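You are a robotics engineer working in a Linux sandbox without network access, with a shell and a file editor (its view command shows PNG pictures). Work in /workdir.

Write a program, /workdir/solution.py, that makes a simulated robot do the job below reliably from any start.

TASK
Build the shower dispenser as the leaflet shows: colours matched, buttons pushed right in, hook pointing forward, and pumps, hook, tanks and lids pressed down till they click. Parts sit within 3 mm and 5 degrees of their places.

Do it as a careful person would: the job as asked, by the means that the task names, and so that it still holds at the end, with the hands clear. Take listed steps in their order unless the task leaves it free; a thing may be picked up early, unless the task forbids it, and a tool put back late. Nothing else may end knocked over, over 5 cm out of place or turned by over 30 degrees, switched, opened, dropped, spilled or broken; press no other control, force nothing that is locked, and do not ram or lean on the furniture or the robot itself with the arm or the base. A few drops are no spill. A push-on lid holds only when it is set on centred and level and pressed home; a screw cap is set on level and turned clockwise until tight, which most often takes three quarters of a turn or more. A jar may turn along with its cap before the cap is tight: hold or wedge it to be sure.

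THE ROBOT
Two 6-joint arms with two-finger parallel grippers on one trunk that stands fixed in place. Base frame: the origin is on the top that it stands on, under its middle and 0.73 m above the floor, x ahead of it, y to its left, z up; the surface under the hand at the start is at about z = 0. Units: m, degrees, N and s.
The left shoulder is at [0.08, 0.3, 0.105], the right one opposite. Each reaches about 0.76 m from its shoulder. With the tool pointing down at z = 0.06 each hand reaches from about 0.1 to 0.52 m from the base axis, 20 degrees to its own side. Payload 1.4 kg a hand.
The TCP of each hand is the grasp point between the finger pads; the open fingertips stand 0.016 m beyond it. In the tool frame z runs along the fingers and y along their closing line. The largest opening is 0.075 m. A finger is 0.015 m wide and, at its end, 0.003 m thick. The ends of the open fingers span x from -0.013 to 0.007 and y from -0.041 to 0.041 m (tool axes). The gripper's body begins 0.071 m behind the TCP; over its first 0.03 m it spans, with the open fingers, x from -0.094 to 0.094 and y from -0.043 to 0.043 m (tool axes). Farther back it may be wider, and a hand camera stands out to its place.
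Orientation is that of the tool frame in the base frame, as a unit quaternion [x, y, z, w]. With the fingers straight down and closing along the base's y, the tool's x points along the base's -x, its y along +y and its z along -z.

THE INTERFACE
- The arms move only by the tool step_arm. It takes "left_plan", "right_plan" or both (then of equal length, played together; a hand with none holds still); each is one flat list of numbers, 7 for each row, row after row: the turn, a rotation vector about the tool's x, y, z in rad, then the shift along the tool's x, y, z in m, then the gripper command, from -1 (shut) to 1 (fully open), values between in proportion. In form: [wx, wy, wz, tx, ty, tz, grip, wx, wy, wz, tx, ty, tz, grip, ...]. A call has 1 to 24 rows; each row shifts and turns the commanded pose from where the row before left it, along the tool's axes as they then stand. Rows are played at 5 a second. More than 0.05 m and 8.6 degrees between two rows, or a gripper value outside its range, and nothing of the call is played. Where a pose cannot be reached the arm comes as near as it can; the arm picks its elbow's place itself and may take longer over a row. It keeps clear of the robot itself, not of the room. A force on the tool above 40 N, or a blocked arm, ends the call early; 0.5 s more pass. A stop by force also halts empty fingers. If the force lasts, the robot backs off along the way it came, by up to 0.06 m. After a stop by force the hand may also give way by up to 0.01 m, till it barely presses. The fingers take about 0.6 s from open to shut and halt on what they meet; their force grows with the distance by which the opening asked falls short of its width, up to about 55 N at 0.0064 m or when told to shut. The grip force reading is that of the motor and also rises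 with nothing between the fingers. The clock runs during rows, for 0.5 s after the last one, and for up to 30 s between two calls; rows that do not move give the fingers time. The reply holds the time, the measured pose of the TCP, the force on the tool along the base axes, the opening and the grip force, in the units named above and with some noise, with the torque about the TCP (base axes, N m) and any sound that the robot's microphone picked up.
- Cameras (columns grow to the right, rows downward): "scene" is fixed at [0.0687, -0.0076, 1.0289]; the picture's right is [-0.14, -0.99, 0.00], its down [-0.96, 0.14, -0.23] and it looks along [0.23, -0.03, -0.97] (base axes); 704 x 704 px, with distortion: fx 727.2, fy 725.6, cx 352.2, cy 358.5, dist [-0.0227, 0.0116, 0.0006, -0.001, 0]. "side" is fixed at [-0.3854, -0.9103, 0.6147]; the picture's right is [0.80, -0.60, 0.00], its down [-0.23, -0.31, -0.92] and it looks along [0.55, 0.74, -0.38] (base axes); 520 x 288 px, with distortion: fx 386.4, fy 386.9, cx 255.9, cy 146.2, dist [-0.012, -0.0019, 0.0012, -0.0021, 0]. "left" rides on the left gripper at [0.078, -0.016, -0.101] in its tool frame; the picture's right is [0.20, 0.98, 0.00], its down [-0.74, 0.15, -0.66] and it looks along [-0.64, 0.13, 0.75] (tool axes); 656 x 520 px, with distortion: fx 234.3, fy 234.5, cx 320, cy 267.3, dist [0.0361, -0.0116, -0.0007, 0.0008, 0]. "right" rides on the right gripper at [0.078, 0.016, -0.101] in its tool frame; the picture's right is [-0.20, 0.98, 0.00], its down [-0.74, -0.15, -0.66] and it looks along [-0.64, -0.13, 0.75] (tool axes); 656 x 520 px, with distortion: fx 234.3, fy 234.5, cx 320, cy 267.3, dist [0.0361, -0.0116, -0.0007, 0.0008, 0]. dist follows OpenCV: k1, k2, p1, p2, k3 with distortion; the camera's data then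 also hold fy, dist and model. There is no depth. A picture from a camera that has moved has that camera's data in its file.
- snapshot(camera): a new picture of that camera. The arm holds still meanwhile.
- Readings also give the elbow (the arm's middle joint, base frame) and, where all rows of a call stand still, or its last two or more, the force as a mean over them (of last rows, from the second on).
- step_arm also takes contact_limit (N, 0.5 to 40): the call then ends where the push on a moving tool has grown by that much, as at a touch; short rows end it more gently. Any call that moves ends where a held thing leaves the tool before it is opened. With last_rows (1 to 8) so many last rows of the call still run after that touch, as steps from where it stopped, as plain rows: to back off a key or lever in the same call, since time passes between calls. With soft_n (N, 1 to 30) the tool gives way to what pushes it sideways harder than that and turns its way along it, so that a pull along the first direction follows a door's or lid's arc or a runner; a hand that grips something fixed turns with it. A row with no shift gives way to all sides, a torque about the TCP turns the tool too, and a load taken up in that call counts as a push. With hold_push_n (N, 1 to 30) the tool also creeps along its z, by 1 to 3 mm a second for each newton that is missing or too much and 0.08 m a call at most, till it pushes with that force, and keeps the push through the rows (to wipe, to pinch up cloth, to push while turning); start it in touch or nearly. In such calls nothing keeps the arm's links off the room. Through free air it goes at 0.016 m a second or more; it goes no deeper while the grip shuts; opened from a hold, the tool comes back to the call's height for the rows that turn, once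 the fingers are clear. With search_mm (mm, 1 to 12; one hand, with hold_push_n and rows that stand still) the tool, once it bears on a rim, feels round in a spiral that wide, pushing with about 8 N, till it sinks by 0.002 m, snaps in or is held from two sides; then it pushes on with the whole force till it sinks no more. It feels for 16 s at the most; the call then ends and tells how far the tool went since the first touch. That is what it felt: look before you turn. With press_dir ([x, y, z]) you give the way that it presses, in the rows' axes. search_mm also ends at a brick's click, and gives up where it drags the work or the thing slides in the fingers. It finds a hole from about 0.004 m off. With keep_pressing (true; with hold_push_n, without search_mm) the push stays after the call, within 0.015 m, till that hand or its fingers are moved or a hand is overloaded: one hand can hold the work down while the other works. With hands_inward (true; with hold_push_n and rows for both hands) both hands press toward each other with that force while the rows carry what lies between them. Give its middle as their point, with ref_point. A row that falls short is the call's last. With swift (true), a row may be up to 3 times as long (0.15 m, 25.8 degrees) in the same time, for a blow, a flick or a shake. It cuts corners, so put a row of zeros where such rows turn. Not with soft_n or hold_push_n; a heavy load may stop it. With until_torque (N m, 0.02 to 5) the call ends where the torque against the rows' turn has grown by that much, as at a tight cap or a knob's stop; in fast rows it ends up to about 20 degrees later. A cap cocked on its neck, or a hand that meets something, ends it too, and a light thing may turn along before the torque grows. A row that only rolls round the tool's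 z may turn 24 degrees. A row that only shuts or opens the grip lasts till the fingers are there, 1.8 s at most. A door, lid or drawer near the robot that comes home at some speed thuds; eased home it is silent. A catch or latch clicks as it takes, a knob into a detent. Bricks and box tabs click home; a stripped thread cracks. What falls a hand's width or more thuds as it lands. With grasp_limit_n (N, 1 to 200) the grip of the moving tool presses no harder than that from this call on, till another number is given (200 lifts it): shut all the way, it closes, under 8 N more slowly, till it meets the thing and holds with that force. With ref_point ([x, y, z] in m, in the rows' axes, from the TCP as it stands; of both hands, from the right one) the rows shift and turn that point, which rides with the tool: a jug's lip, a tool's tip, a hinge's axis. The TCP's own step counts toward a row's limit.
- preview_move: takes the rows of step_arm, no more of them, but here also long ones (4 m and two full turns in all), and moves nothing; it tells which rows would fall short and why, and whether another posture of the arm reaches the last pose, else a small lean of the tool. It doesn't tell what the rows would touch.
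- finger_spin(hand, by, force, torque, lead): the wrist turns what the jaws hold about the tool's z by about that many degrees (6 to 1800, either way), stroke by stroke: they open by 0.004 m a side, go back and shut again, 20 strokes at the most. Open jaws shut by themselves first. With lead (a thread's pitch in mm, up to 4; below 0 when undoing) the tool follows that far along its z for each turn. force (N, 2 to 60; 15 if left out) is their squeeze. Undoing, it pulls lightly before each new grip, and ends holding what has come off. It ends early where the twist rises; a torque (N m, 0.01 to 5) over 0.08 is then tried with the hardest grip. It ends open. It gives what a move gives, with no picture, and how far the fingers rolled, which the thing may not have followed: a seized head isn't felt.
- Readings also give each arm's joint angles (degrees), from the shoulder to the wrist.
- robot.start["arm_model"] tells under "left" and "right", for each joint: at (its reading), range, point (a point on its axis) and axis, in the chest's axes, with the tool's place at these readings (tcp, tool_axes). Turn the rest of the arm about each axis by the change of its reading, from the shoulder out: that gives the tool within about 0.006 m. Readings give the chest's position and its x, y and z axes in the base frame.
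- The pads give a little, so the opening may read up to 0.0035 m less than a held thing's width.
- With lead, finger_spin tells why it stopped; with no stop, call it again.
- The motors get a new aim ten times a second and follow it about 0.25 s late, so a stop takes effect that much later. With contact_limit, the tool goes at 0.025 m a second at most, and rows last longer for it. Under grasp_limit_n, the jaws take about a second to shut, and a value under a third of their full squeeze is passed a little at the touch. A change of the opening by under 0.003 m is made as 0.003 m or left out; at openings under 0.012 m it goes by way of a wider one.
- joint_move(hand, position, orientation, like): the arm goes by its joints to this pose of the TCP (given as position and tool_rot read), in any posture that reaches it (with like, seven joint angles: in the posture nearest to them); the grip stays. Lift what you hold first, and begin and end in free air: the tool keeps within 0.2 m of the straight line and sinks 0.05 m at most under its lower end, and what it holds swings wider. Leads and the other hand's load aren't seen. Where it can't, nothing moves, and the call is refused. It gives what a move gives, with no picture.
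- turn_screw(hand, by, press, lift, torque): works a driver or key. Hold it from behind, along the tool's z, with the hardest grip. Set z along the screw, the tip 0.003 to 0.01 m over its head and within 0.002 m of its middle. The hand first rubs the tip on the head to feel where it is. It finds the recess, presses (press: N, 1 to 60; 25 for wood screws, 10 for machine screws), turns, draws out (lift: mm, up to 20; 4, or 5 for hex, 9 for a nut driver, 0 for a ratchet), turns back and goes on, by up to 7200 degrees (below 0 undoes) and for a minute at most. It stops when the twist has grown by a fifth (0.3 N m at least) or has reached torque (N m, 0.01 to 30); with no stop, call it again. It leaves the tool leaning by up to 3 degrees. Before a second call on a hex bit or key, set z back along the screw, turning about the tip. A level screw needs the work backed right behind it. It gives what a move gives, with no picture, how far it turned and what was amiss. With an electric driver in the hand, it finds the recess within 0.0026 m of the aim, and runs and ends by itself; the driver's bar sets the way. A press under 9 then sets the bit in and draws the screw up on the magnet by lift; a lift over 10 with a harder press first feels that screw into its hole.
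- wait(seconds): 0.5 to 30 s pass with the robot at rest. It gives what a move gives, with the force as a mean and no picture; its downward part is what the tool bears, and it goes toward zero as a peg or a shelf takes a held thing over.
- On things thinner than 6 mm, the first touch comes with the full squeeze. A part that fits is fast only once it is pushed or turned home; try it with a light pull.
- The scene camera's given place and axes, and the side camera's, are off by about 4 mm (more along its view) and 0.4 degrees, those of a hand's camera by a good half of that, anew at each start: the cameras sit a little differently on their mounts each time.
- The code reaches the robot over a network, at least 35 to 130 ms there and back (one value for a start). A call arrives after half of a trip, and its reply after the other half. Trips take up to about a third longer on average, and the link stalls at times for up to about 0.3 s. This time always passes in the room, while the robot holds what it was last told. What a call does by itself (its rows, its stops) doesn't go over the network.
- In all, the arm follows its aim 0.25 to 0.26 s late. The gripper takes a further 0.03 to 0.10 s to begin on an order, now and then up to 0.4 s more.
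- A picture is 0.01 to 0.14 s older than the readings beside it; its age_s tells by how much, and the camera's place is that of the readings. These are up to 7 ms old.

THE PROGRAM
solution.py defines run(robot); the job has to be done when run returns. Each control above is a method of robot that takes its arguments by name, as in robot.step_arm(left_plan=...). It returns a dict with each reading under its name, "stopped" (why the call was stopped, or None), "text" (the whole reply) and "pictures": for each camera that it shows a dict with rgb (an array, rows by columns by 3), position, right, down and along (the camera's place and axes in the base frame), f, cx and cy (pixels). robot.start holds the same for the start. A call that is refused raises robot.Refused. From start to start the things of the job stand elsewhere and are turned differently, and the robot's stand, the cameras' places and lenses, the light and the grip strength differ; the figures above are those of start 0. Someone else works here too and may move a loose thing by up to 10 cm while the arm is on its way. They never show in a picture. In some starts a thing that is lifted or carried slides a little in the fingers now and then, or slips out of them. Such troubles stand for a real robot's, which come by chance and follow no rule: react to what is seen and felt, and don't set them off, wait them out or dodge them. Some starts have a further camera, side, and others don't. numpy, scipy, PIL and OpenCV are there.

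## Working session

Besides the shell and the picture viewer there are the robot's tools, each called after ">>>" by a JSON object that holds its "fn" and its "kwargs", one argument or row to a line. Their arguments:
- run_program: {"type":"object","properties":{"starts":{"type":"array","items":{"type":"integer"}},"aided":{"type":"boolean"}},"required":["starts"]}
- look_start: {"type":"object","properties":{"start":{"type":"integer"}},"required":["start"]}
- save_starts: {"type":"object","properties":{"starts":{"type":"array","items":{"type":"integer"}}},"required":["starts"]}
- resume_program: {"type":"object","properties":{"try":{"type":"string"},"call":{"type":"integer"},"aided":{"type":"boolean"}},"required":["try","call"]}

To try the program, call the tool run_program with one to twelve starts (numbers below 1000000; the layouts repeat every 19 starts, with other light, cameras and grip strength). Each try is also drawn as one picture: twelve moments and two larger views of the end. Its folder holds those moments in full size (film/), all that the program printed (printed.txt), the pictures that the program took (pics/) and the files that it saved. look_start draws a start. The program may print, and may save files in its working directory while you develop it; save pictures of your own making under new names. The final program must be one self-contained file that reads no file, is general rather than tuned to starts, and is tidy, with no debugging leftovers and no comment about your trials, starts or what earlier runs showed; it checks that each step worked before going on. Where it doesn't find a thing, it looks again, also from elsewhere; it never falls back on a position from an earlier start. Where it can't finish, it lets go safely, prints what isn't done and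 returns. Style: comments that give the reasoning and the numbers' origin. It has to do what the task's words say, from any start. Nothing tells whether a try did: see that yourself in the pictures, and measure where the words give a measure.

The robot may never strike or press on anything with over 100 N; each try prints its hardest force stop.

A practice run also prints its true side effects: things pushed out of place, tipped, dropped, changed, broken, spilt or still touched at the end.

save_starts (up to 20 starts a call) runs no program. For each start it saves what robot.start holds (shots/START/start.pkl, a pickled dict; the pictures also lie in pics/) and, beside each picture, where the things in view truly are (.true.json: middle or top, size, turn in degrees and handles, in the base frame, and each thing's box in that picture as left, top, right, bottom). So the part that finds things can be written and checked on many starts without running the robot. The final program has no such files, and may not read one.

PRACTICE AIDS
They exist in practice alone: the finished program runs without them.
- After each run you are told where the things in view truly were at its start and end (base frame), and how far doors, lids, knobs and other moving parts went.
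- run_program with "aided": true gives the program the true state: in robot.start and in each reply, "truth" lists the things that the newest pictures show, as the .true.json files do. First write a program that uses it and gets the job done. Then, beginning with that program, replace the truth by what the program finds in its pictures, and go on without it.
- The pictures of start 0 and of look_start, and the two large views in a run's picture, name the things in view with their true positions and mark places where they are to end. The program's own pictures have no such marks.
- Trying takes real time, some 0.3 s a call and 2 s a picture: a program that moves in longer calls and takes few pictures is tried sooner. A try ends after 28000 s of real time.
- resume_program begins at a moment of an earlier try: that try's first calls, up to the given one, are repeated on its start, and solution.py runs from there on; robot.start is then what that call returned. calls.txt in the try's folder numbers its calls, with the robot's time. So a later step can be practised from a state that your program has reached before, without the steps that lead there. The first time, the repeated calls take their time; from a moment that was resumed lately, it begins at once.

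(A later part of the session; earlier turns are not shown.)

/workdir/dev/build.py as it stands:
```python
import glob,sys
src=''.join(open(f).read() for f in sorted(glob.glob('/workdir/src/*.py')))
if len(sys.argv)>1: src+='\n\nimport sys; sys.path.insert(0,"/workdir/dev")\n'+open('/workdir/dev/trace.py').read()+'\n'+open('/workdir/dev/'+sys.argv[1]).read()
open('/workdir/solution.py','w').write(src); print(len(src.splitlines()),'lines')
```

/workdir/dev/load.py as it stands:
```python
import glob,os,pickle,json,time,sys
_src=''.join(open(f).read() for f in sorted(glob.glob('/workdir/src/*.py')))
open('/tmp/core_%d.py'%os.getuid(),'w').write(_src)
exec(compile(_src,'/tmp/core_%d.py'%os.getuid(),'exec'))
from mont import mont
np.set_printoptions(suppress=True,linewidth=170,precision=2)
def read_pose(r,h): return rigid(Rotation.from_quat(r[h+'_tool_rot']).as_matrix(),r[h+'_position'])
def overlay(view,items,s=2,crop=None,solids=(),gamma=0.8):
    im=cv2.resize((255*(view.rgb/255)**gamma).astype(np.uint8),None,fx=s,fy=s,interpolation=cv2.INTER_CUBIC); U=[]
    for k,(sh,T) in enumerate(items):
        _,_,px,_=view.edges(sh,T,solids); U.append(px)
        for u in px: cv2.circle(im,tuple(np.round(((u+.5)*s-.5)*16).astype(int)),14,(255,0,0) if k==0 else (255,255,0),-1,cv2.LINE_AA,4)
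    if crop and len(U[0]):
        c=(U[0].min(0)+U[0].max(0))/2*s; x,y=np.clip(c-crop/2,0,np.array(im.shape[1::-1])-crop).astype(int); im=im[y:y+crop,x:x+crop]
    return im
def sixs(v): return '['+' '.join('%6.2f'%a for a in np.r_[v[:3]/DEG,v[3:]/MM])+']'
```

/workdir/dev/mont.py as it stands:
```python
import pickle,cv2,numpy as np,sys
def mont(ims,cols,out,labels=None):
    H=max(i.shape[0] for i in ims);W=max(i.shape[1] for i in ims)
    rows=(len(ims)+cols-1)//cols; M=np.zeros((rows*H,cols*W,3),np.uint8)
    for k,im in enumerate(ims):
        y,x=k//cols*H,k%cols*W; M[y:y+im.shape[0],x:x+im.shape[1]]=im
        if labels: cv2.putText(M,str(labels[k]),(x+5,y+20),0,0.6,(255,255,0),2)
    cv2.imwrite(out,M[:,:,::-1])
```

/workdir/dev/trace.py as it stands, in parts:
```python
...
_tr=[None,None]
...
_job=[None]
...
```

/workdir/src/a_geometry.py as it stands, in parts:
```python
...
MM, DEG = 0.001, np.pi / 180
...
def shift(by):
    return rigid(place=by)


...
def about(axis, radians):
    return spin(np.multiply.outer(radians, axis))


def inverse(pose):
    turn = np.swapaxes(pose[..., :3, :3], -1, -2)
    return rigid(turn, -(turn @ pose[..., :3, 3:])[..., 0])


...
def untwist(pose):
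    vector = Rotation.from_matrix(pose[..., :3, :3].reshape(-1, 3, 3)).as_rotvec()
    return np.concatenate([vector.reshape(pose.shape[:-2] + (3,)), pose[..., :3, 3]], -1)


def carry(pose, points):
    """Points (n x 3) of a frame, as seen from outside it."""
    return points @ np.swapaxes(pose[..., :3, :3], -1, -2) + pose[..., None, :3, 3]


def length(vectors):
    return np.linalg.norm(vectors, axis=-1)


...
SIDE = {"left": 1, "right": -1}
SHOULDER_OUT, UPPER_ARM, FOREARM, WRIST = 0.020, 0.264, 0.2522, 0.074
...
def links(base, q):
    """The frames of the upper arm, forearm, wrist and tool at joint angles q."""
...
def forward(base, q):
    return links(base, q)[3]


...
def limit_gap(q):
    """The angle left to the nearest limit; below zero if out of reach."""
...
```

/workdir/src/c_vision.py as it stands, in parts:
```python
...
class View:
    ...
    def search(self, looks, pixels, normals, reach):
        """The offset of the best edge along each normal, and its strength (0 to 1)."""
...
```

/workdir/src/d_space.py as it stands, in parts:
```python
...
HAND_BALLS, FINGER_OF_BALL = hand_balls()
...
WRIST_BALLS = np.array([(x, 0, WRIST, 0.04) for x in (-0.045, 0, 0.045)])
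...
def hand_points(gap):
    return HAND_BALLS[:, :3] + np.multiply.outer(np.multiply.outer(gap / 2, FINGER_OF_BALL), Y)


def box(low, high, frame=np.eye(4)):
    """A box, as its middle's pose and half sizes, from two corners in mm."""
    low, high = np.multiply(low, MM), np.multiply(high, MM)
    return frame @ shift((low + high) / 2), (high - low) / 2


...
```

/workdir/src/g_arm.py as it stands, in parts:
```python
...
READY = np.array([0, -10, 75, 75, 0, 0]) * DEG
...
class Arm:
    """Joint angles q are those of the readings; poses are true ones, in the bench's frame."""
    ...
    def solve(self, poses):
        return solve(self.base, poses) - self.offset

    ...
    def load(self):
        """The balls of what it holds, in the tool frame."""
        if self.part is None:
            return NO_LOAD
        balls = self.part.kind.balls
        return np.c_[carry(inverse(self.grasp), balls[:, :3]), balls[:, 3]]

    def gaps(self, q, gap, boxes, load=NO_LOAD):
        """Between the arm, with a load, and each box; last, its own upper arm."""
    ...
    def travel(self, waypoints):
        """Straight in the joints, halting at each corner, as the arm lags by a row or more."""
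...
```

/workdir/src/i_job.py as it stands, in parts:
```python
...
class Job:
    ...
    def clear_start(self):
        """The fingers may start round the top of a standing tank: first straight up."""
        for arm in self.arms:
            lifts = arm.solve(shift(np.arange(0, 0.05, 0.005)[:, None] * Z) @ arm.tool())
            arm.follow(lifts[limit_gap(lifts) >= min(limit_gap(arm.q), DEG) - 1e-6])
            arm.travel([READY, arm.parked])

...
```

```bash
cd /workdir/dev && cat > x7.py <<'EOF'
def run(robot):
    R=Rec(robot); _tr[:]=[open('trace.txt','w'),R]; job=_job[0]=Job(R); print(os.getcwd(),os.cpu_count())
    job.clear_start(); rng=np.random.default_rng(int(abs(robot.start['left_wrist_force'][0]*1e3+robot.start['left_position'][2]*1e7))); out=[]; t0=time.time()
    for arm in job.arms[::-1]:
        arm.travel([READY]); n=0; side=SIDE[arm.hand]
        N=60000; lean=rng.uniform(0,70,N)*DEG; yaw,roll=rng.uniform(0,360,(2,N))*DEG
        P=shift(np.c_[rng.uniform(0.11,0.33,N),side*rng.uniform(0.08,0.52,N),rng.uniform(0.015,0.15,N)])@about(Z,yaw)@about(Y,np.pi-lean)@about(Z,roll)
        Q=solve(arm.stand,P); Q=Q[limit_gap(Q)>2*DEG]
        g=arm.gaps(Q,0.045,[box([-500,-900,-50],[900,900,0])]); Q=Q[(g[:,0]>0.008)&(g[:,1]>-0.05)&(g[:,1]<0.03)]
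        for q in Q:
            qs=arm.aim+(q-arm.aim)*np.r_[np.linspace(0,0.72,9),np.linspace(0.72,1,17)[1:]][:,None]
            if limit_gap(qs).min()<0: continue
            poses=forward(arm.stand,qs)
            rows=np.c_[untwist(inverse(poses[:-1])@poses[1:]),np.full(24,0.2)]
            try: r=robot.preview_move(**{arm.hand+'_plan':rows.ravel().tolist()}); txt=r['text']
            except R.Refused as e: txt='REFUSED '+str(e)
            out.append((arm.hand,qs,txt)); n+=1
            if n>=(160 if arm.hand=='right' else 60): break
        arm.travel([arm.parked])
    r=R.snapshot(camera='scene')
    pickle.dump(out,open('prev.pkl','wb')); print('done',len(out),r.get('time'),R.time,time.time()-t0)
EOF
python3 build.py x7.py
```

```text
1976 lines
```

>>> {"fn": "run_program", "kwargs": {
  "starts": [4,5,7,8,9,10,11,12,13,15,16,18]
}}

```text
start 4: the program ran to its end; ended at 64 s after 231 calls; force stops 0; side effects: none; picture: runs/015_start4/film.png
truly, at the start (base frame, m): blue push button middle [0.237, -0.235, 0.023], turned -90.0 degrees; pink push button middle [0.237, 0.148, 0.023], turned 145.0 degrees; green push button middle [0.223, 0.231, 0.023], turned 12.0 degrees; pump unit middle [0.343, 0.172, 0.024], turned -130.0 degrees; blue shampoo tank middle [0.412, -0.175, 0.06], turned -90.0 degrees; blue tank lid middle [0.322, 0.33, 0.021], turned -90.0 degrees; pump unit middle [0.472, 0.328, 0.018], turned 26.0 degrees; pink conditioner tank middle [0.406, 0.328, 0.039], turned -82.0 degrees; pink tank lid middle [0.439, -0.302, 0.021], turned -179.0 degrees; pump unit middle [0.462, -0.115, 0.024], turned -93.0 degrees; green body wash tank middle [0.446, 0.207, 0.039], turned 9.0 degrees; green tank lid middle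 [0.33, -0.272, 0.021], turned -78.0 degrees; flannel hook middle [0.267, -0.168, 0.02], turned -72.0 degrees; small yellow t-shirt middle [0.407, 0.529, 0.028], its own corners (two of the hem, then the upper outer ends) [[0.344, 0.547, 0.002], [0.373, 0.46, 0.002], [0.403, 0.433, 0.001], [0.363, 0.611, 0.001]], the middle of its top edge [0.507, 0.508, 0.002], 20% lying open; brown work board middle [0.322, 0.025, 0.01], turned -90.0 degrees; dispenser body middle [0.318, 0.012, 0.057], turned -90.0 degrees
truly, at the end (base frame, m): blue push button middle [0.237, -0.235, 0.023], turned -90.0 degrees; pink push button middle [0.237, 0.148, 0.023], turned 145.0 degrees; green push button middle [0.223, 0.231, 0.023], turned 12.0 degrees; pump unit middle [0.343, 0.172, 0.024], turned -130.0 degrees; blue shampoo tank middle [0.412, -0.175, 0.06], turned -90.0 degrees; blue tank lid middle [0.322, 0.33, 0.021], turned -90.0 degrees; pump unit middle [0.472, 0.328, 0.018], turned 26.0 degrees; pink conditioner tank middle [0.406, 0.328, 0.039], turned -82.0 degrees; pink tank lid middle [0.439, -0.302, 0.021], turned -179.0 degrees; pump unit middle [0.462, -0.115, 0.024], turned -93.0 degrees; green body wash tank middle [0.446, 0.207, 0.039], turned 9.0 degrees; green tank lid middle [0.33, -0.272, 0.021], turned -78.0 degrees; flannel hook middle [0.267, -0.168, 0.02], turned -72.0 degrees
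/workdir/runs/015_start4 2
done 220 None 64.2 69.99162316322327

start 5: the program ran to its end; ended at 57 s after 231 calls; force stops 0; side effects: none; picture: runs/015_start5/film.png
truly, at the start (base frame, m): blue push button middle [0.186, -0.42, 0.023], turned -8.0 degrees; pink push button middle [0.227, 0.078, 0.023], turned 151.0 degrees; green push button middle [0.237, 0.185, 0.023], turned -90.0 degrees; pump unit middle [0.474, 0.017, 0.018], turned 42.0 degrees; blue shampoo tank middle [0.401, -0.286, 0.039], turned -94.0 degrees; blue tank lid middle [0.309, 0.22, 0.021], turned 88.0 degrees; pump unit middle [0.438, -0.135, 0.024], turned -129.0 degrees; pink conditioner tank middle [0.434, 0.187, 0.039], turned -82.0 degrees; pink tank lid middle [0.398, -0.418, 0.021], turned 116.0 degrees; pump unit middle [0.322, -0.265, 0.035], turned -90.0 degrees; green body wash tank middle [0.412, 0.105, 0.06], turned -90.0 degrees; green tank lid middle [0.322, -0.35, 0.021], turned -90.0 degrees; flannel hook middle [0.276, -0.257, 0.02], turned 73.0 degrees; small yellow t-shirt middle [0.407, 0.429, 0.028], its own corners (two of the hem, then the upper outer ends) [[0.344, 0.447, 0.002], [0.373, 0.36, 0.002], [0.403, 0.333, 0.001], [0.363, 0.511, 0.001]], the middle of its top edge [0.507, 0.408, 0.002], 20% lying open; dispenser body middle [0.318, -0.088, 0.057], turned -90.0 degrees; brown work board middle [0.322, -0.075, 0.01], turned -90.0 degrees
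truly, at the end (base frame, m): blue push button middle [0.186, -0.42, 0.023], turned -8.0 degrees; pink push button middle [0.227, 0.078, 0.023], turned 151.0 degrees; green push button middle [0.237, 0.185, 0.023], turned -90.0 degrees; pump unit middle [0.474, 0.017, 0.018], turned 42.0 degrees; blue shampoo tank middle [0.401, -0.286, 0.039], turned -94.0 degrees; blue tank lid middle [0.309, 0.22, 0.021], turned 88.0 degrees; pump unit middle [0.438, -0.135, 0.024], turned -129.0 degrees; pink conditioner tank middle [0.434, 0.187, 0.039], turned -82.0 degrees; pink tank lid middle [0.398, -0.418, 0.021], turned 116.0 degrees; pump unit middle [0.322, -0.265, 0.035], turned -90.0 degrees; green body wash tank middle [0.412, 0.105, 0.06], turned -90.0 degrees; green tank lid middle [0.322, -0.35, 0.021], turned -90.0 degrees; flannel hook middle [0.276, -0.257, 0.02], turned 73.0 degrees
/workdir/runs/015_start5 2
done 220 None 56.8 69.02364778518677

start 7: the program ran to its end; ended at 53 s after 231 calls; force stops 0; side effects: none; picture: runs/015_start7/film.png
truly, at the start (base frame, m): blue push button middle [0.218, -0.228, 0.023], turned 78.0 degrees; pink push button middle [0.224, 0.147, 0.023], turned 32.0 degrees; green push button middle [0.233, 0.264, 0.023], turned 169.0 degrees; pump unit middle [0.414, 0.294, 0.024], turned -14.0 degrees; blue shampoo tank middle [0.384, -0.152, 0.039], turned 161.0 degrees; blue tank lid middle [0.323, 0.344, 0.021], turned 140.0 degrees; pump unit middle [0.498, 0.352, 0.012], turned -127.0 degrees; pink conditioner tank middle [0.435, 0.224, 0.039], turned -68.0 degrees; pink tank lid middle [0.331, -0.238, 0.021], turned -111.0 degrees; pump unit middle [0.433, -0.291, 0.024], turned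 158.0 degrees; green body wash tank middle [0.445, 0.142, 0.039], turned 118.0 degrees; green tank lid middle [0.296, -0.354, 0.016], turned -49.0 degrees; flannel hook middle [0.223, -0.16, 0.02], turned 35.0 degrees; small yellow t-shirt middle [0.407, 0.529, 0.028], its own corners (two of the hem, then the upper outer ends) [[0.344, 0.547, 0.002], [0.373, 0.46, 0.002], [0.403, 0.433, 0.001], [0.363, 0.611, 0.001]], the middle of its top edge [0.507, 0.508, 0.002], 20% lying open; brown work board middle [0.322, 0.025, 0.01], turned -90.0 degrees; dispenser body middle [0.318, 0.012, 0.057], turned -90.0 degrees
truly, at the end (base frame, m): blue push button middle [0.218, -0.228, 0.023], turned 78.0 degrees; pink push button middle [0.224, 0.147, 0.023], turned 32.0 degrees; green push button middle [0.233, 0.264, 0.023], turned 169.0 degrees; pump unit middle [0.414, 0.294, 0.024], turned -14.0 degrees; blue shampoo tank middle [0.384, -0.152, 0.039], turned 161.0 degrees; blue tank lid middle [0.323, 0.344, 0.021], turned 140.0 degrees; pump unit middle [0.498, 0.352, 0.012], turned -127.0 degrees; pink conditioner tank middle [0.435, 0.224, 0.039], turned -68.0 degrees; pink tank lid middle [0.331, -0.238, 0.021], turned -111.0 degrees; pump unit middle [0.433, -0.291, 0.024], turned 158.0 degrees; green body wash tank middle [0.445, 0.142, 0.039], turned 118.0 degrees; green tank lid middle [0.296, -0.354, 0.016], turned -49.0 degrees; flannel hook middle [0.223, -0.16, 0.02], turned 35.0 degrees
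/workdir/runs/015_start7 2
done 220 None 52.9 66.78125953674316

start 8: the program ran to its end; ended at 60 s after 231 calls; force stops 0; side effects: none; picture: runs/015_start8/film.png
truly, at the start (base frame, m): blue push button middle [0.241, -0.373, 0.023], turned -62.0 degrees; pink push button middle [0.251, 0.079, 0.023], turned 75.0 degrees; green push button middle [0.237, 0.185, 0.023], turned -90.0 degrees; pump unit middle [0.55, 0.166, 0.012], turned 18.0 degrees; blue shampoo tank middle [0.341, -0.27, 0.039], turned -41.0 degrees; blue tank lid middle [0.312, 0.252, 0.021], turned -91.0 degrees; pump unit middle [0.453, 0.226, 0.024], turned 145.0 degrees; pink conditioner tank middle [0.387, 0.177, 0.039], turned -179.0 degrees; pink tank lid middle [0.383, -0.446, 0.017], turned 10.0 degrees; pump unit middle [0.432, -0.21, 0.024], turned 143.0 degrees; green body wash tank middle [0.406, 0.059, 0.039], turned -82.0 degrees; green tank lid middle [0.322, -0.35, 0.021], turned -90.0 degrees; flannel hook middle [0.215, -0.238, 0.02], turned -96.0 degrees; small yellow t-shirt middle [0.407, 0.429, 0.028], its own corners (two of the hem, then the upper outer ends) [[0.344, 0.447, 0.002], [0.373, 0.36, 0.002], [0.403, 0.333, 0.001], [0.363, 0.511, 0.001]], the middle of its top edge [0.507, 0.408, 0.002], 20% lying open; dispenser body middle [0.318, -0.088, 0.057], turned -90.0 degrees; brown work board middle [0.322, -0.075, 0.01], turned -90.0 degrees
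truly, at the end (base frame, m): blue push button middle [0.241, -0.373, 0.023], turned -62.0 degrees; pink push button middle [0.251, 0.079, 0.023], turned 75.0 degrees; green push button middle [0.237, 0.185, 0.023], turned -90.0 degrees; pump unit middle [0.55, 0.166, 0.012], turned 18.0 degrees; blue shampoo tank middle [0.341, -0.27, 0.039], turned -41.0 degrees; blue tank lid middle [0.312, 0.252, 0.021], turned -91.0 degrees; pump unit middle [0.453, 0.226, 0.024], turned 145.0 degrees; pink conditioner tank middle [0.387, 0.177, 0.039], turned -179.0 degrees; pink tank lid middle [0.383, -0.446, 0.017], turned 10.0 degrees; pump unit middle [0.432, -0.21, 0.024], turned 143.0 degrees; green body wash tank middle [0.406, 0.059, 0.039], turned -82.0 degrees; green tank lid middle [0.322, -0.35, 0.021], turned -90.0 degrees; flannel hook middle [0.215, -0.238, 0.02], turned -96.0 degrees
/workdir/runs/015_start8 2
done 220 None 59.7 75.23013591766357

start 9: the program ran to its end; ended at 49 s after 231 calls; force stops 0; side effects: none; picture: runs/015_start9/film.png
truly, at the start (base frame, m): blue push button middle [0.173, -0.226, 0.023], turned 159.0 degrees; pink push button middle [0.221, 0.253, 0.023], turned 29.0 degrees; green push button middle [0.172, 0.327, 0.023], turned 121.0 degrees; pump unit middle [0.34, 0.186, 0.024], turned -88.0 degrees; blue shampoo tank middle [0.381, -0.113, 0.039], turned 2.0 degrees; blue tank lid middle [0.272, 0.38, 0.021], turned -90.0 degrees; pump unit middle [0.436, 0.32, 0.012], turned -43.0 degrees; pink conditioner tank middle [0.362, 0.355, 0.06], turned -90.0 degrees; pink tank lid middle [0.37, -0.281, 0.021], turned -18.0 degrees; pump unit middle [0.307, -0.115, 0.024], turned 52.0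 degrees; green body wash tank middle [0.288, 0.308, 0.039], turned 173.0 degrees; green tank lid middle [0.265, -0.255, 0.021], turned -5.0 degrees; flannel hook middle [0.19, -0.091, 0.02], turned -38.0 degrees; dispenser leaflet middle [0.545, 0.074, 0.133], turned -89.0 degrees; brown work board middle [0.272, 0.075, 0.01], turned -90.0 degrees; dispenser body middle [0.268, 0.062, 0.057], turned -90.0 degrees
truly, at the end (base frame, m): blue push button middle [0.173, -0.226, 0.023], turned 159.0 degrees; pink push button middle [0.221, 0.253, 0.023], turned 29.0 degrees; green push button middle [0.172, 0.327, 0.023], turned 121.0 degrees; pump unit middle [0.34, 0.186, 0.024], turned -88.0 degrees; blue shampoo tank middle [0.381, -0.113, 0.039], turned 2.0 degrees; blue tank lid middle [0.272, 0.38, 0.021], turned -90.0 degrees; pump unit middle [0.436, 0.32, 0.012], turned -43.0 degrees; pink conditioner tank middle [0.362, 0.355, 0.06], turned -90.0 degrees; pink tank lid middle [0.37, -0.281, 0.021], turned -18.0 degrees; pump unit middle [0.307, -0.115, 0.024], turned 52.0 degrees; green body wash tank middle [0.288, 0.308, 0.039], turned 173.0 degrees; green tank lid middle [0.265, -0.255, 0.021], turned -5.0 degrees; flannel hook middle [0.19, -0.091, 0.02], turned -38.0 degrees; small yellow t-shirt middle [0.357, 0.579, 0.028], its own corners (two of the hem, then the upper outer ends) [[0.294, 0.597, 0.002], [0.323, 0.51, 0.002], [0.353, 0.483, 0.001], [0.313, 0.661, 0.001]], the middle of its top edge [0.457, 0.558, 0.002], 20% lying open
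/workdir/runs/015_start9 2
done 220 None 48.9 61.6008677482605

start 10: the program ran to its end; ended at 55 s after 231 calls; force stops 0; side effects: none; picture: runs/015_start10/film.png
truly, at the start (base frame, m): blue push button middle [0.198, -0.425, 0.023], turned 169.0 degrees; pink push button middle [0.237, 0.105, 0.023], turned -90.0 degrees; green push button middle [0.224, 0.166, 0.023], turned -161.0 degrees; pump unit middle [0.293, 0.158, 0.024], turned 110.0 degrees; blue shampoo tank middle [0.431, -0.262, 0.039], turned -57.0 degrees; blue tank lid middle [0.322, 0.23, 0.021], turned -90.0 degrees; pump unit middle [0.424, -0.125, 0.024], turned 118.0 degrees; pink conditioner tank middle [0.426, 0.151, 0.039], turned 2.0 degrees; pink tank lid middle [0.445, -0.407, 0.021], turned 92.0 degrees; pump unit middle [0.353, -0.338, 0.024], turned -155.0 degrees; green body wash tank middle [0.413, 0.069, 0.039], turned 64.0 degrees; green tank lid middle [0.316, -0.439, 0.02], turned -115.0 degrees; flannel hook middle [0.256, -0.341, 0.02], turned -102.0 degrees; small yellow t-shirt middle [0.407, 0.429, 0.028], its own corners (two of the hem, then the upper outer ends) [[0.344, 0.447, 0.002], [0.373, 0.36, 0.002], [0.403, 0.333, 0.001], [0.363, 0.511, 0.001]], the middle of its top edge [0.507, 0.408, 0.002], 20% lying open; dispenser body middle [0.318, -0.088, 0.057], turned -90.0 degrees; brown work board middle [0.322, -0.075, 0.01], turned -90.0 degrees
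truly, at the end (base frame, m): blue push button middle [0.198, -0.425, 0.023], turned 169.0 degrees; pink push button middle [0.237, 0.105, 0.023], turned -90.0 degrees; green push button middle [0.224, 0.166, 0.023], turned -161.0 degrees; pump unit middle [0.293, 0.158, 0.024], turned 110.0 degrees; blue shampoo tank middle [0.431, -0.262, 0.039], turned -57.0 degrees; blue tank lid middle [0.322, 0.23, 0.021], turned -90.0 degrees; pump unit middle [0.424, -0.125, 0.024], turned 118.0 degrees; pink conditioner tank middle [0.426, 0.151, 0.039], turned 2.0 degrees; pink tank lid middle [0.445, -0.407, 0.021], turned 92.0 degrees; pump unit middle [0.353, -0.338, 0.024], turned -155.0 degrees; green body wash tank middle [0.413, 0.069, 0.039], turned 64.0 degrees; green tank lid middle [0.316, -0.439, 0.02], turned -115.0 degrees; flannel hook middle [0.256, -0.341, 0.02], turned -102.0 degrees
/workdir/runs/015_start10 2
done 220 None 55.2 61.84449481964111

start 11: the program ran to its end; ended at 74 s after 231 calls; force stops 0; side effects: none; picture: runs/015_start11/film.png
truly, at the start (base frame, m): blue push button middle [0.164, -0.175, 0.023], turned -57.0 degrees; pink push button middle [0.157, 0.204, 0.023], turned 168.0 degrees; green push button middle [0.146, 0.36, 0.023], turned 170.0 degrees; pump unit middle [0.332, 0.011, 0.024], turned -76.0 degrees; blue shampoo tank middle [0.332, -0.11, 0.039], turned 9.0 degrees; blue tank lid middle [0.272, 0.38, 0.021], turned -90.0 degrees; pump unit middle [0.452, 0.314, 0.012], turned 19.0 degrees; pink conditioner tank middle [0.357, 0.322, 0.039], turned 141.0 degrees; pink tank lid middle [0.332, -0.279, 0.021], turned -6.0 degrees; pump unit middle [0.478, -0.211, 0.012], turned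 54.0 degrees; green body wash tank middle [0.366, 0.216, 0.039], turned -96.0 degrees; green tank lid middle [0.272, -0.2, 0.021], turned -90.0 degrees; flannel hook middle [0.184, -0.115, 0.036], turned -90.0 degrees; dispenser leaflet middle [0.542, 0.061, 0.133], turned -92.0 degrees; dispenser body middle [0.268, 0.062, 0.057], turned -90.0 degrees; brown work board middle [0.272, 0.075, 0.01], turned -90.0 degrees
truly, at the end (base frame, m): blue push button middle [0.164, -0.175, 0.023], turned -57.0 degrees; pink push button middle [0.157, 0.204, 0.023], turned 168.0 degrees; green push button middle [0.146, 0.36, 0.023], turned 170.0 degrees; pump unit middle [0.332, 0.011, 0.024], turned -76.0 degrees; blue shampoo tank middle [0.332, -0.11, 0.039], turned 9.0 degrees; blue tank lid middle [0.272, 0.38, 0.021], turned -90.0 degrees; pump unit middle [0.452, 0.314, 0.012], turned 19.0 degrees; pink conditioner tank middle [0.357, 0.322, 0.039], turned 141.0 degrees; pink tank lid middle [0.332, -0.279, 0.021], turned -6.0 degrees; pump unit middle [0.478, -0.211, 0.012], turned 54.0 degrees; green body wash tank middle [0.366, 0.216, 0.039], turned -96.0 degrees; green tank lid middle [0.272, -0.2, 0.021], turned -90.0 degrees; flannel hook middle [0.184, -0.115, 0.036], turned -90.0 degrees; small yellow t-shirt middle [0.357, 0.579, 0.028], its own corners (two of the hem, then the upper outer ends) [[0.294, 0.597, 0.002], [0.323, 0.51, 0.002], [0.353, 0.483, 0.001], [0.313, 0.661, 0.001]], the middle of its top edge [0.457, 0.558, 0.002], 20% lying open
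/workdir/runs/015_start11 2
done 220 None 73.6 71.50042200088501

start 12: the program ran to its end; ended at 54 s after 231 calls; force stops 0; side effects: none; picture: runs/015_start12/film.png
truly, at the start (base frame, m): blue push button middle [0.288, -0.363, 0.023], turned -170.0 degrees; pink push button middle [0.271, 0.116, 0.023], turned -60.0 degrees; green push button middle [0.195, 0.258, 0.023], turned -41.0 degrees; pump unit middle [0.418, -0.132, 0.024], turned -134.0 degrees; blue shampoo tank middle [0.337, -0.199, 0.039], turned 164.0 degrees; blue tank lid middle [0.322, 0.28, 0.021], turned -90.0 degrees; pump unit middle [0.362, 0.147, 0.024], turned 107.0 degrees; pink conditioner tank middle [0.431, 0.287, 0.039], turned -104.0 degrees; pink tank lid middle [0.412, -0.325, 0.021], turned -90.0 degrees; pump unit middle [0.42, -0.381, 0.024], turned -128.0 degrees; green body wash tank middle [0.432, 0.123, 0.039], turned 40.0 degrees; green tank lid middle [0.322, -0.3, 0.021], turned -90.0 degrees; flannel hook middle [0.227, -0.28, 0.02], turned 149.0 degrees; small yellow t-shirt middle [0.407, 0.479, 0.028], its own corners (two of the hem, then the upper outer ends) [[0.344, 0.497, 0.002], [0.373, 0.41, 0.002], [0.403, 0.383, 0.001], [0.363, 0.561, 0.001]], the middle of its top edge [0.507, 0.458, 0.002], 20% lying open; dispenser body middle [0.318, -0.038, 0.057], turned -90.0 degrees; brown work board middle [0.322, -0.025, 0.01], turned -90.0 degrees
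truly, at the end (base frame, m): blue push button middle [0.288, -0.363, 0.023], turned -170.0 degrees; pink push button middle [0.271, 0.116, 0.023], turned -60.0 degrees; green push button middle [0.195, 0.258, 0.023], turned -41.0 degrees; pump unit middle [0.418, -0.132, 0.024], turned -134.0 degrees; blue shampoo tank middle [0.337, -0.199, 0.039], turned 164.0 degrees; blue tank lid middle [0.322, 0.28, 0.021], turned -90.0 degrees; pump unit middle [0.362, 0.147, 0.024], turned 107.0 degrees; pink conditioner tank middle [0.431, 0.287, 0.039], turned -104.0 degrees; pink tank lid middle [0.412, -0.325, 0.021], turned -90.0 degrees; pump unit middle [0.42, -0.381, 0.024], turned -128.0 degrees; green body wash tank middle [0.432, 0.123, 0.039], turned 40.0 degrees; green tank lid middle [0.322, -0.3, 0.021], turned -90.0 degrees; flannel hook middle [0.227, -0.28, 0.02], turned 149.0 degrees
/workdir/runs/015_start12 2
done 220 None 54.3 53.80732703208923

start 13: the program ran to its end; ended at 57 s after 231 calls; force stops 0; side effects: none; picture: runs/015_start13/film.png
truly, at the start (base frame, m): blue push button middle [0.248, -0.262, 0.023], turned -100.0 degrees; pink push button middle [0.26, 0.244, 0.023], turned 77.0 degrees; green push button middle [0.2, 0.3, 0.023], turned -159.0 degrees; pump unit middle [0.54, 0.398, 0.012], turned 32.0 degrees; blue shampoo tank middle [0.4, -0.204, 0.039], turned 56.0 degrees; blue tank lid middle [0.303, 0.334, 0.021], turned -19.0 degrees; pump unit middle [0.412, 0.251, 0.024], turned 176.0 degrees; pink conditioner tank middle [0.412, 0.305, 0.06], turned -90.0 degrees; pink tank lid middle [0.419, -0.32, 0.021], turned -93.0 degrees; pump unit middle [0.434, -0.114, 0.024], turned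 144.0 degrees; green body wash tank middle [0.406, 0.178, 0.039], turned 157.0 degrees; green tank lid middle [0.326, -0.321, 0.021], turned 63.0 degrees; flannel hook middle [0.234, -0.165, 0.036], turned -90.0 degrees; small yellow t-shirt middle [0.407, 0.529, 0.028], its own corners (two of the hem, then the upper outer ends) [[0.344, 0.547, 0.002], [0.373, 0.46, 0.002], [0.403, 0.433, 0.001], [0.363, 0.611, 0.001]], the middle of its top edge [0.507, 0.508, 0.002], 20% lying open; brown work board middle [0.322, 0.025, 0.01], turned -90.0 degrees; dispenser body middle [0.317, 0.012, 0.057], turned -90.0 degrees
truly, at the end (base frame, m): blue push button middle [0.248, -0.262, 0.023], turned -100.0 degrees; pink push button middle [0.26, 0.244, 0.023], turned 77.0 degrees; green push button middle [0.2, 0.3, 0.023], turned -159.0 degrees; pump unit middle [0.54, 0.398, 0.012], turned 32.0 degrees; blue shampoo tank middle [0.4, -0.204, 0.039], turned 56.0 degrees; blue tank lid middle [0.303, 0.334, 0.021], turned -19.0 degrees; pump unit middle [0.412, 0.251, 0.024], turned 176.0 degrees; pink conditioner tank middle [0.412, 0.305, 0.06], turned -90.0 degrees; pink tank lid middle [0.419, -0.32, 0.021], turned -93.0 degrees; pump unit middle [0.434, -0.114, 0.024], turned 144.0 degrees; green body wash tank middle [0.406, 0.178, 0.039], turned 157.0 degrees; green tank lid middle [0.326, -0.321, 0.021], turned 63.0 degrees; flannel hook middle [0.234, -0.165, 0.036], turned -90.0 degrees
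/workdir/runs/015_start13 2
done 220 None 56.5 63.174432039260864

start 15: the program ran to its end; ended at 61 s after 231 calls; force stops 0; side effects: none; picture: runs/015_start15/film.png
truly, at the start (base frame, m): blue push button middle [0.238, -0.326, 0.023], turned -46.0 degrees; pink push button middle [0.22, 0.22, 0.023], turned 1.0 degrees; green push button middle [0.224, 0.291, 0.023], turned 43.0 degrees; pump unit middle [0.32, 0.176, 0.024], turned 90.0 degrees; blue shampoo tank middle [0.441, -0.185, 0.039], turned 2.0 degrees; blue tank lid middle [0.328, 0.32, 0.021], turned 56.0 degrees; pump unit middle [0.501, 0.327, 0.012], turned -63.0 degrees; pink conditioner tank middle [0.412, 0.305, 0.06], turned -90.0 degrees; pink tank lid middle [0.424, -0.342, 0.019], turned -115.0 degrees; pump unit middle [0.37, -0.136, 0.024], turned -102.0 degrees; green body wash tank middle [0.401, 0.194, 0.039], turned -174.0 degrees; green tank lid middle [0.319, -0.32, 0.021], turned -82.0 degrees; flannel hook middle [0.296, -0.216, 0.02], turned 178.0 degrees; small yellow t-shirt middle [0.407, 0.529, 0.028], its own corners (two of the hem, then the upper outer ends) [[0.344, 0.547, 0.002], [0.373, 0.46, 0.002], [0.403, 0.433, 0.001], [0.363, 0.611, 0.001]], the middle of its top edge [0.507, 0.508, 0.002], 20% lying open; brown work board middle [0.322, 0.025, 0.01], turned -90.0 degrees; dispenser body middle [0.317, 0.012, 0.057], turned -90.0 degrees
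truly, at the end (base frame, m): blue push button middle [0.238, -0.326, 0.023], turned -46.0 degrees; pink push button middle [0.22, 0.22, 0.023], turned 1.0 degrees; green push button middle [0.224, 0.291, 0.023], turned 43.0 degrees; pump unit middle [0.32, 0.176, 0.024], turned 90.0 degrees; blue shampoo tank middle [0.441, -0.185, 0.039], turned 2.0 degrees; blue tank lid middle [0.328, 0.32, 0.021], turned 56.0 degrees; pump unit middle [0.501, 0.327, 0.012], turned -63.0 degrees; pink conditioner tank middle [0.412, 0.305, 0.06], turned -90.0 degrees; pink tank lid middle [0.424, -0.342, 0.019], turned -115.0 degrees; pump unit middle [0.37, -0.136, 0.024], turned -102.0 degrees; green body wash tank middle [0.401, 0.194, 0.039], turned -174.0 degrees; green tank lid middle [0.319, -0.32, 0.021], turned -82.0 degrees; flannel hook middle [0.296, -0.216, 0.02], turned 178.0 degrees
/workdir/runs/015_start15 2
done 220 None 60.9 57.65865969657898

start 16: the program ran to its end; ended at 65 s after 231 calls; force stops 0; side effects: none; picture: runs/015_start16/film.png
truly, at the start (base frame, m): blue push button middle [0.187, -0.495, 0.023], turned 79.0 degrees; pink push button middle [0.251, -0.036, 0.023], turned -161.0 degrees; green push button middle [0.237, 0.085, 0.023], turned -90.0 degrees; pump unit middle [0.404, -0.242, 0.024], turned 64.0 degrees; blue shampoo tank middle [0.45, -0.429, 0.039], turned 1.0 degrees; blue tank lid middle [0.295, 0.146, 0.021], turned 174.0 degrees; pump unit middle [0.409, -0.176, 0.024], turned 106.0 degrees; pink conditioner tank middle [0.356, 0.051, 0.039], turned -73.0 degrees; pink tank lid middle [0.436, -0.503, 0.021], turned -81.0 degrees; pump unit middle [0.324, -0.509, 0.024], turned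 154.0 degrees; green body wash tank middle [0.445, -0.057, 0.04], turned -157.0 degrees; green tank lid middle [0.322, -0.45, 0.021], turned -90.0 degrees; flannel hook middle [0.256, -0.385, 0.02], turned -147.0 degrees; small yellow t-shirt middle [0.407, 0.329, 0.028], its own corners (two of the hem, then the upper outer ends) [[0.344, 0.347, 0.002], [0.373, 0.26, 0.002], [0.403, 0.233, 0.001], [0.363, 0.411, 0.001]], the middle of its top edge [0.507, 0.308, 0.002], 20% lying open; dispenser body middle [0.318, -0.188, 0.057], turned -90.0 degrees; brown work board middle [0.322, -0.175, 0.01], turned -90.0 degrees
truly, at the end (base frame, m): blue push button middle [0.187, -0.495, 0.023], turned 79.0 degrees; pink push button middle [0.251, -0.036, 0.023], turned -161.0 degrees; green push button middle [0.237, 0.085, 0.023], turned -90.0 degrees; pump unit middle [0.404, -0.242, 0.024], turned 64.0 degrees; blue shampoo tank middle [0.45, -0.429, 0.039], turned 1.0 degrees; blue tank lid middle [0.295, 0.146, 0.021], turned 174.0 degrees; pump unit middle [0.409, -0.176, 0.024], turned 106.0 degrees; pink conditioner tank middle [0.356, 0.051, 0.039], turned -73.0 degrees; pink tank lid middle [0.436, -0.503, 0.021], turned -81.0 degrees; pump unit middle [0.324, -0.509, 0.024], turned 154.0 degrees; green body wash tank middle [0.445, -0.057, 0.04], turned -157.0 degrees; green tank lid middle [0.322, -0.45, 0.021], turned -90.0 degrees; flannel hook middle [0.256, -0.385, 0.02], turned -147.0 degrees
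/workdir/runs/015_start16 2
done 220 None 64.8 59.05016469955444

start 18: the program ran to its end; ended at 47 s after 231 calls; force stops 0; side effects: none; picture: runs/015_start18/film.png
truly, at the start (base frame, m): blue push button middle [0.147, -0.228, 0.023], turned 138.0 degrees; pink push button middle [0.206, 0.229, 0.023], turned 164.0 degrees; green push button middle [0.15, 0.329, 0.023], turned -23.0 degrees; pump unit middle [0.434, 0.247, 0.012], turned 0.0 degrees; blue shampoo tank middle [0.355, -0.114, 0.039], turned 136.0 degrees; blue tank lid middle [0.272, 0.38, 0.021], turned -90.0 degrees; pump unit middle [0.34, 0.149, 0.024], turned -162.0 degrees; pink conditioner tank middle [0.355, 0.318, 0.039], turned -22.0 degrees; pink tank lid middle [0.393, -0.239, 0.021], turned 128.0 degrees; pump unit middle [0.427, -0.171, 0.017], turned -26.0 degrees; green body wash tank middle [0.323, 0.224, 0.039], turned -36.0 degrees; green tank lid middle [0.263, -0.272, 0.021], turned -92.0 degrees; flannel hook middle [0.228, -0.125, 0.02], turned -122.0 degrees; dispenser leaflet middle [0.542, 0.075, 0.133], turned -90.0 degrees; dispenser body middle [0.268, 0.062, 0.057], turned -90.0 degrees; brown work board middle [0.272, 0.075, 0.01], turned -90.0 degrees
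truly, at the end (base frame, m): blue push button middle [0.147, -0.228, 0.023], turned 138.0 degrees; pink push button middle [0.206, 0.229, 0.023], turned 164.0 degrees; green push button middle [0.15, 0.329, 0.023], turned -23.0 degrees; pump unit middle [0.434, 0.247, 0.012], turned 0.0 degrees; blue shampoo tank middle [0.355, -0.114, 0.039], turned 136.0 degrees; blue tank lid middle [0.272, 0.38, 0.021], turned -90.0 degrees; pump unit middle [0.34, 0.149, 0.024], turned -162.0 degrees; pink conditioner tank middle [0.355, 0.318, 0.039], turned -22.0 degrees; pink tank lid middle [0.393, -0.239, 0.021], turned 128.0 degrees; pump unit middle [0.427, -0.171, 0.017], turned -26.0 degrees; green body wash tank middle [0.323, 0.224, 0.039], turned -36.0 degrees; green tank lid middle [0.263, -0.272, 0.021], turned -92.0 degrees; flannel hook middle [0.228, -0.125, 0.02], turned -122.0 degrees
/workdir/runs/015_start18 2
done 220 None 47.2 57.66185784339905
```

```bash
cd /workdir/dev
cat > t41.py <<'EOF'
from det import *
import re
from scipy.optimize import minimize
D=[d for f in glob.glob('../runs/015_*/prev.pkl') for d in pickle.load(open(f,'rb'))]
ok,bad,kinds=[],[],{}
for h,qs,txt in D:
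    m=re.search(r'\(row (\d+): ([^;]*)',txt); s=SIDE[h]
    kinds[m.group(2)[:40] if m else txt[:30]]=kinds.get(m.group(2)[:40] if m else txt[:30],0)+1
    if not m: ok+=[(s,qs[k]) for k in (24,20)]
    elif 'body' in m.group(2):
        k=int(m.group(1)); ok.append((s,qs[k-1])); bad.append((s,qs[k]))
print(kinds,len(ok),len(bad))
pickle.dump((ok,bad),open('coll.pkl','wb'))
def feats(L):
    s=np.array([x[0] for x in L]); q=np.array([x[1] for x in L]); up,fo,wr,to=links(np.array([0,0,0.105]),q)
    cam=np.c_[np.full(len(s),78),-16*s,np.full(len(s),-101)]*MM
    G={'finger':carry(to,hand_points(0.045)[FINGER_OF_BALL!=0]),'palm':carry(to,HAND_BALLS[42:54,:3]),'motor':carry(to,HAND_BALLS[54:57,:3]),'stalk':carry(to,HAND_BALLS[57:,:3]),'cam':carry(to,cam[:,None]),'wrist':carry(wr,WRIST_BALLS[:,:3])}
    F={}
    for n,P in G.items():
        U=carry(inverse(up),P); z=np.clip(U[...,2],0,0.264); F[n+'-upper']=length(U-z[...,None]*Z).min(1)/MM
        z=np.clip(P[...,2],0,0.08); F[n+'-col']=length(P-z[...,None]*Z).min(1)/MM
    return F,q
Fo,qo=feats(ok); Fb,qb=feats(bad)
left=np.ones(len(bad),bool)
for n in Fo:
    lo=np.percentile(Fo[n],[0,0.3,1]); print(n,lo,'bad below:',[(Fb[n]<l).sum() for l in lo]); left&=Fb[n]>lo[1]+8
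print(left.sum()); 
for i in np.flatnonzero(left)[:25]: print(np.round(qb[i]/DEG),{n:int(Fb[n][i]) for n in Fb if Fb[n][i]<130})
EOF
python3 t41.py | cut -c1-250
```

```text
{"the arm would meet the robot's body": 791, 'every row is in reach': 1849} 4489 791
finger-upper [48.57 57.13 62.98] bad below: [np.int64(3), np.int64(29), np.int64(77)]
finger-col [46.39 66.78 75.27] bad below: [np.int64(0), np.int64(18), np.int64(51)]
palm-upper [59.55 70.23 75.96] bad below: [np.int64(0), np.int64(14), np.int64(44)]
palm-col [72.52 88.29 99.65] bad below: [np.int64(2), np.int64(11), np.int64(42)]
motor-upper [73.47 83.98 96.97] bad below: [np.int64(3), np.int64(8), np.int64(13)]
motor-col [ 97.51 113.1  126.81] bad below: [np.int64(3), np.int64(9), np.int64(14)]
stalk-upper [45.05 63.13 70.72] bad below: [np.int64(0), np.int64(11), np.int64(28)]
stalk-col [ 59.77  89.33 101.66] bad below: [np.int64(1), np.int64(4), np.int64(22)]
cam-upper [34.52 50.43 53.63] bad below: [np.int64(0), np.int64(28), np.int64(50)]
cam-col [50.51 81.08 88.5 ] bad below: [np.int64(0), np.int64(13), np.int64(41)]
wrist-upper [33.33 45.34 58.77] bad below: [np.int64(5), np.int64(7), np.int64(9)]
wrist-col [59.44 75.96 90.8 ] bad below: [np.int64(0), np.int64(7), np.int64(11)]
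504
[ 55. -18. 137.  79.  15. -42.] {'finger-upper': 65, 'finger-col': 83, 'palm-upper': 87, 'palm-col': 121, 'stalk-upper': 118, 'cam-upper': 103}
[ 19. -28. 139.  72.  -1.  49.] {'finger-upper': 65, 'finger-col': 86, 'palm-upper': 83, 'palm-col': 114, 'stalk-upper': 115, 'cam-upper': 129, 'wrist-upper': 128}
[-16. -20. 138.  72.  -8. -62.] {'finger-upper': 70, 'finger-col': 83, 'palm-upper': 89, 'palm-col': 118, 'stalk-upper': 125, 'cam-upper': 112}
[ 31. -47. 147.  37. -31.  -4.] {'stalk-upper': 92, 'stalk-col': 122, 'cam-upper': 71, 'cam-col': 96}
[ 97. -19. 146.  68.  35. -32.] {'finger-upper': 77, 'finger-col': 94, 'palm-upper': 82, 'palm-col': 106, 'motor-upper': 125, 'stalk-upper': 101, 'cam-upper': 89, 'wrist-upper': 108}
[ 50. -35. 134.  79.  -4. -64.] {'finger-upper': 65, 'finger-col': 87, 'palm-upper': 95, 'cam-upper': 126}
[-79.  -8. 136.  82.  -4. 103.] {'finger-upper': 66, 'finger-col': 85, 'palm-upper': 88, 'palm-col': 120}
[ 19. -31. 140.  52.  39.  -1.] {'stalk-upper': 99, 'cam-upper': 64, 'cam-col': 94}
[-88. -38. 144.  41. -40. -16.] {'stalk-upper': 97, 'stalk-col': 127, 'cam-upper': 68, 'cam-col': 95}
[ -5. -34. 139.  73.  14.  65.] {'finger-upper': 66, 'finger-col': 88, 'palm-upper': 83, 'palm-col': 114, 'stalk-upper': 118, 'cam-upper': 129, 'wrist-upper': 127}
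[-27. -43. 164.  13.  25. -14.] {'stalk-upper': 91, 'stalk-col': 108, 'cam-upper': 98, 'cam-col': 98, 'wrist-upper': 90, 'wrist-col': 120}
[ 56. -55. 144.  40.   7. -14.] {'stalk-upper': 103, 'cam-upper': 71, 'cam-col': 100}
[ 22. -32. 137.  74.   6. -39.] {'finger-upper': 66, 'finger-col': 87, 'palm-upper': 89, 'palm-col': 121, 'stalk-upper': 110, 'cam-upper': 88}
[ 37. -26. 134.  63. -36. -21.] {'stalk-upper': 101, 'cam-upper': 65, 'cam-col': 104}
[-80. -34. 138.  77. -21.  32.] {'finger-upper': 68, 'finger-col': 91, 'palm-upper': 85, 'palm-col': 119, 'stalk-upper': 107, 'cam-upper': 119, 'wrist-upper': 129}
[-92. -24. 145.  75. -38.  71.] {'finger-upper': 82, 'finger-col': 103, 'palm-upper': 79, 'palm-col': 104, 'motor-upper': 121, 'wrist-upper': 108}
[ 41. -42. 158.  26.   5.  13.] {'stalk-upper': 79, 'stalk-col': 100, 'cam-upper': 86, 'cam-col': 94, 'wrist-upper': 97, 'wrist-col': 128}
[ -2. -44. 140.  54. -24. -34.] {'finger-upper': 129, 'palm-upper': 123, 'stalk-upper': 99, 'cam-upper': 61, 'cam-col': 91}
[ 10. -47. 150.  40.  50. -14.] {'palm-upper': 129, 'stalk-upper': 91, 'stalk-col': 119, 'cam-upper': 70, 'cam-col': 91, 'wrist-upper': 118}
[108.  -8. 128.  85.  58.  41.] {'stalk-upper': 93, 'cam-upper': 60, 'cam-col': 109}
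[ 53.  -6. 136.  84.  21. -90.] {'finger-upper': 78, 'finger-col': 102, 'palm-upper': 85, 'palm-col': 114}
[-85. -41. 138.  74. -11.  42.] {'finger-upper': 67, 'finger-col': 93, 'palm-upper': 87, 'palm-col': 119, 'stalk-upper': 115, 'cam-upper': 129}
[ 101.  -17.  135.   85.   13. -102.] {'finger-upper': 74, 'finger-col': 98, 'palm-upper': 84, 'palm-col': 120}
[ 10. -22. 141.  73.  -5. 106.] {'finger-upper': 77, 'finger-col': 100, 'palm-upper': 86, 'palm-col': 114, 'wrist-upper': 124}
[-12. -28. 139.  55. -55. -23.] {'stalk-upper': 97, 'stalk-col': 128, 'cam-upper': 66, 'cam-col': 96}
```

```bash
cd /workdir/dev && cat > t42.py <<'EOF'
from load import *
from scipy.optimize import minimize
ok,bad=pickle.load(open('coll.pkl','rb')); L=ok+bad; y=np.r_[np.ones(len(ok)),-np.ones(len(bad))]
s=np.array([x[0] for x in L]); q=np.array([x[1] for x in L]); up,fo,wr,to=links(np.array([0,0,0.105]),q)
iu=inverse(up)
def model(p,parts=False):
    B=p[:-5].reshape(-1,4); z0,ucx,ch,cr,wrr=p[-5:]
    P=np.stack([np.broadcast_to(B[:,0],(len(s),len(B))),B[:,1]*np.where(sym,1,-s[:,None]),np.broadcast_to(B[:,2],(len(s),len(B)))],-1)
    P=np.concatenate([P,P[:,sym]*[1,-1,1]],1); r=np.r_[B[:,3],B[sym,3],wrr]
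    W=np.concatenate([carry(to,P*MM),carry(wr,np.array([[0,0,WRIST]]))],1); U=carry(iu,W)/MM-[ucx,0,0]; W=W/MM
    a=length(U-np.clip(U[...,2],z0,264)[...,None]*Z)-r; b=length(W-np.clip(W[...,2],0,ch)[...,None]*Z)-r-cr
    G=np.concatenate([a,b],1)
    return G if parts else -2*np.log(np.exp(-np.clip(G,-100,200)/2).sum(1))
B0=np.array([[0,25,10,45],[-25,30,-25,55],[-78,20,-80,65],[-10,25,-80,65],[-44,0,-140,85],[30,0,-118,70],[78,16,-101,62]],float); sym=np.array([1,1,1,1,0,0,0],bool)
p0=np.r_[B0.ravel(),0,0,80,15,60]
def loss(p): m=y*model(p)/2; return (np.where(y>0,1,2)*np.log1p(np.log1p(np.exp(np.clip(-m,-50,50))))).sum()+((p-p0)**2).sum()/400
r=minimize(loss,p0,method='L-BFGS-B',options=dict(maxiter=120,eps=1e-2)); p=r.x; print(p[:-5].reshape(-1,4).round(),p[-5:].round())
g=model(p); print('ok quantiles',np.percentile(g[y>0],[0,0.3,1,3,10]),'bad',np.percentile(g[y<0],[10,50,90,97,99,100]))
print(np.bincount(model(p,True)[y<0].argmin(1)))
class Fake:
    start=pickle.load(open('../shots/0/start.pkl','rb'))
arms={SIDE[h]:Arm(Fake,h) for h in SIDE}
g0=np.array([arms[a].gaps(b,0.045,[box([-500,-900,-50],[900,900,0])])[-1] for a,b in L])/MM
print('old ok',np.percentile(g0[y>0],[0,0.3,1,3,10]),'bad',np.percentile(g0[y<0],[10,50,90,97,99,100]))
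pickle.dump(p,open('collp.pkl','wb'))
EOF
time python3 t42.py
```

```text
[[   0.   37.   -8.   47.]
 [ -37.   33.  -37.   59.]
 [ -73.   30.  -67.   72.]
 [ -10.   43.  -65.   63.]
 [ -51.  -12. -129.   72.]
 [  44.   14. -109.   62.]
 [  78.   18. -117.   58.]] [-5.  9. 80.  6. 66.]
ok quantiles [-38.7  -10.11  -7.17  -3.24   0.63] bad [-7.75 -3.08  7.97 31.86 38.31 50.29]
[ 28  22  61  84   9  20 308  42  13  64 131   7   0   0   0   1   0   0   0   0   0   1]
old ok [-48.08 -37.6  -32.67 -26.62 -16.71] bad [-29.72 -11.14   4.74  19.03  25.17  39.09]
real	0m55.196s
user	0m52.333s
sys	0m11.932s
```

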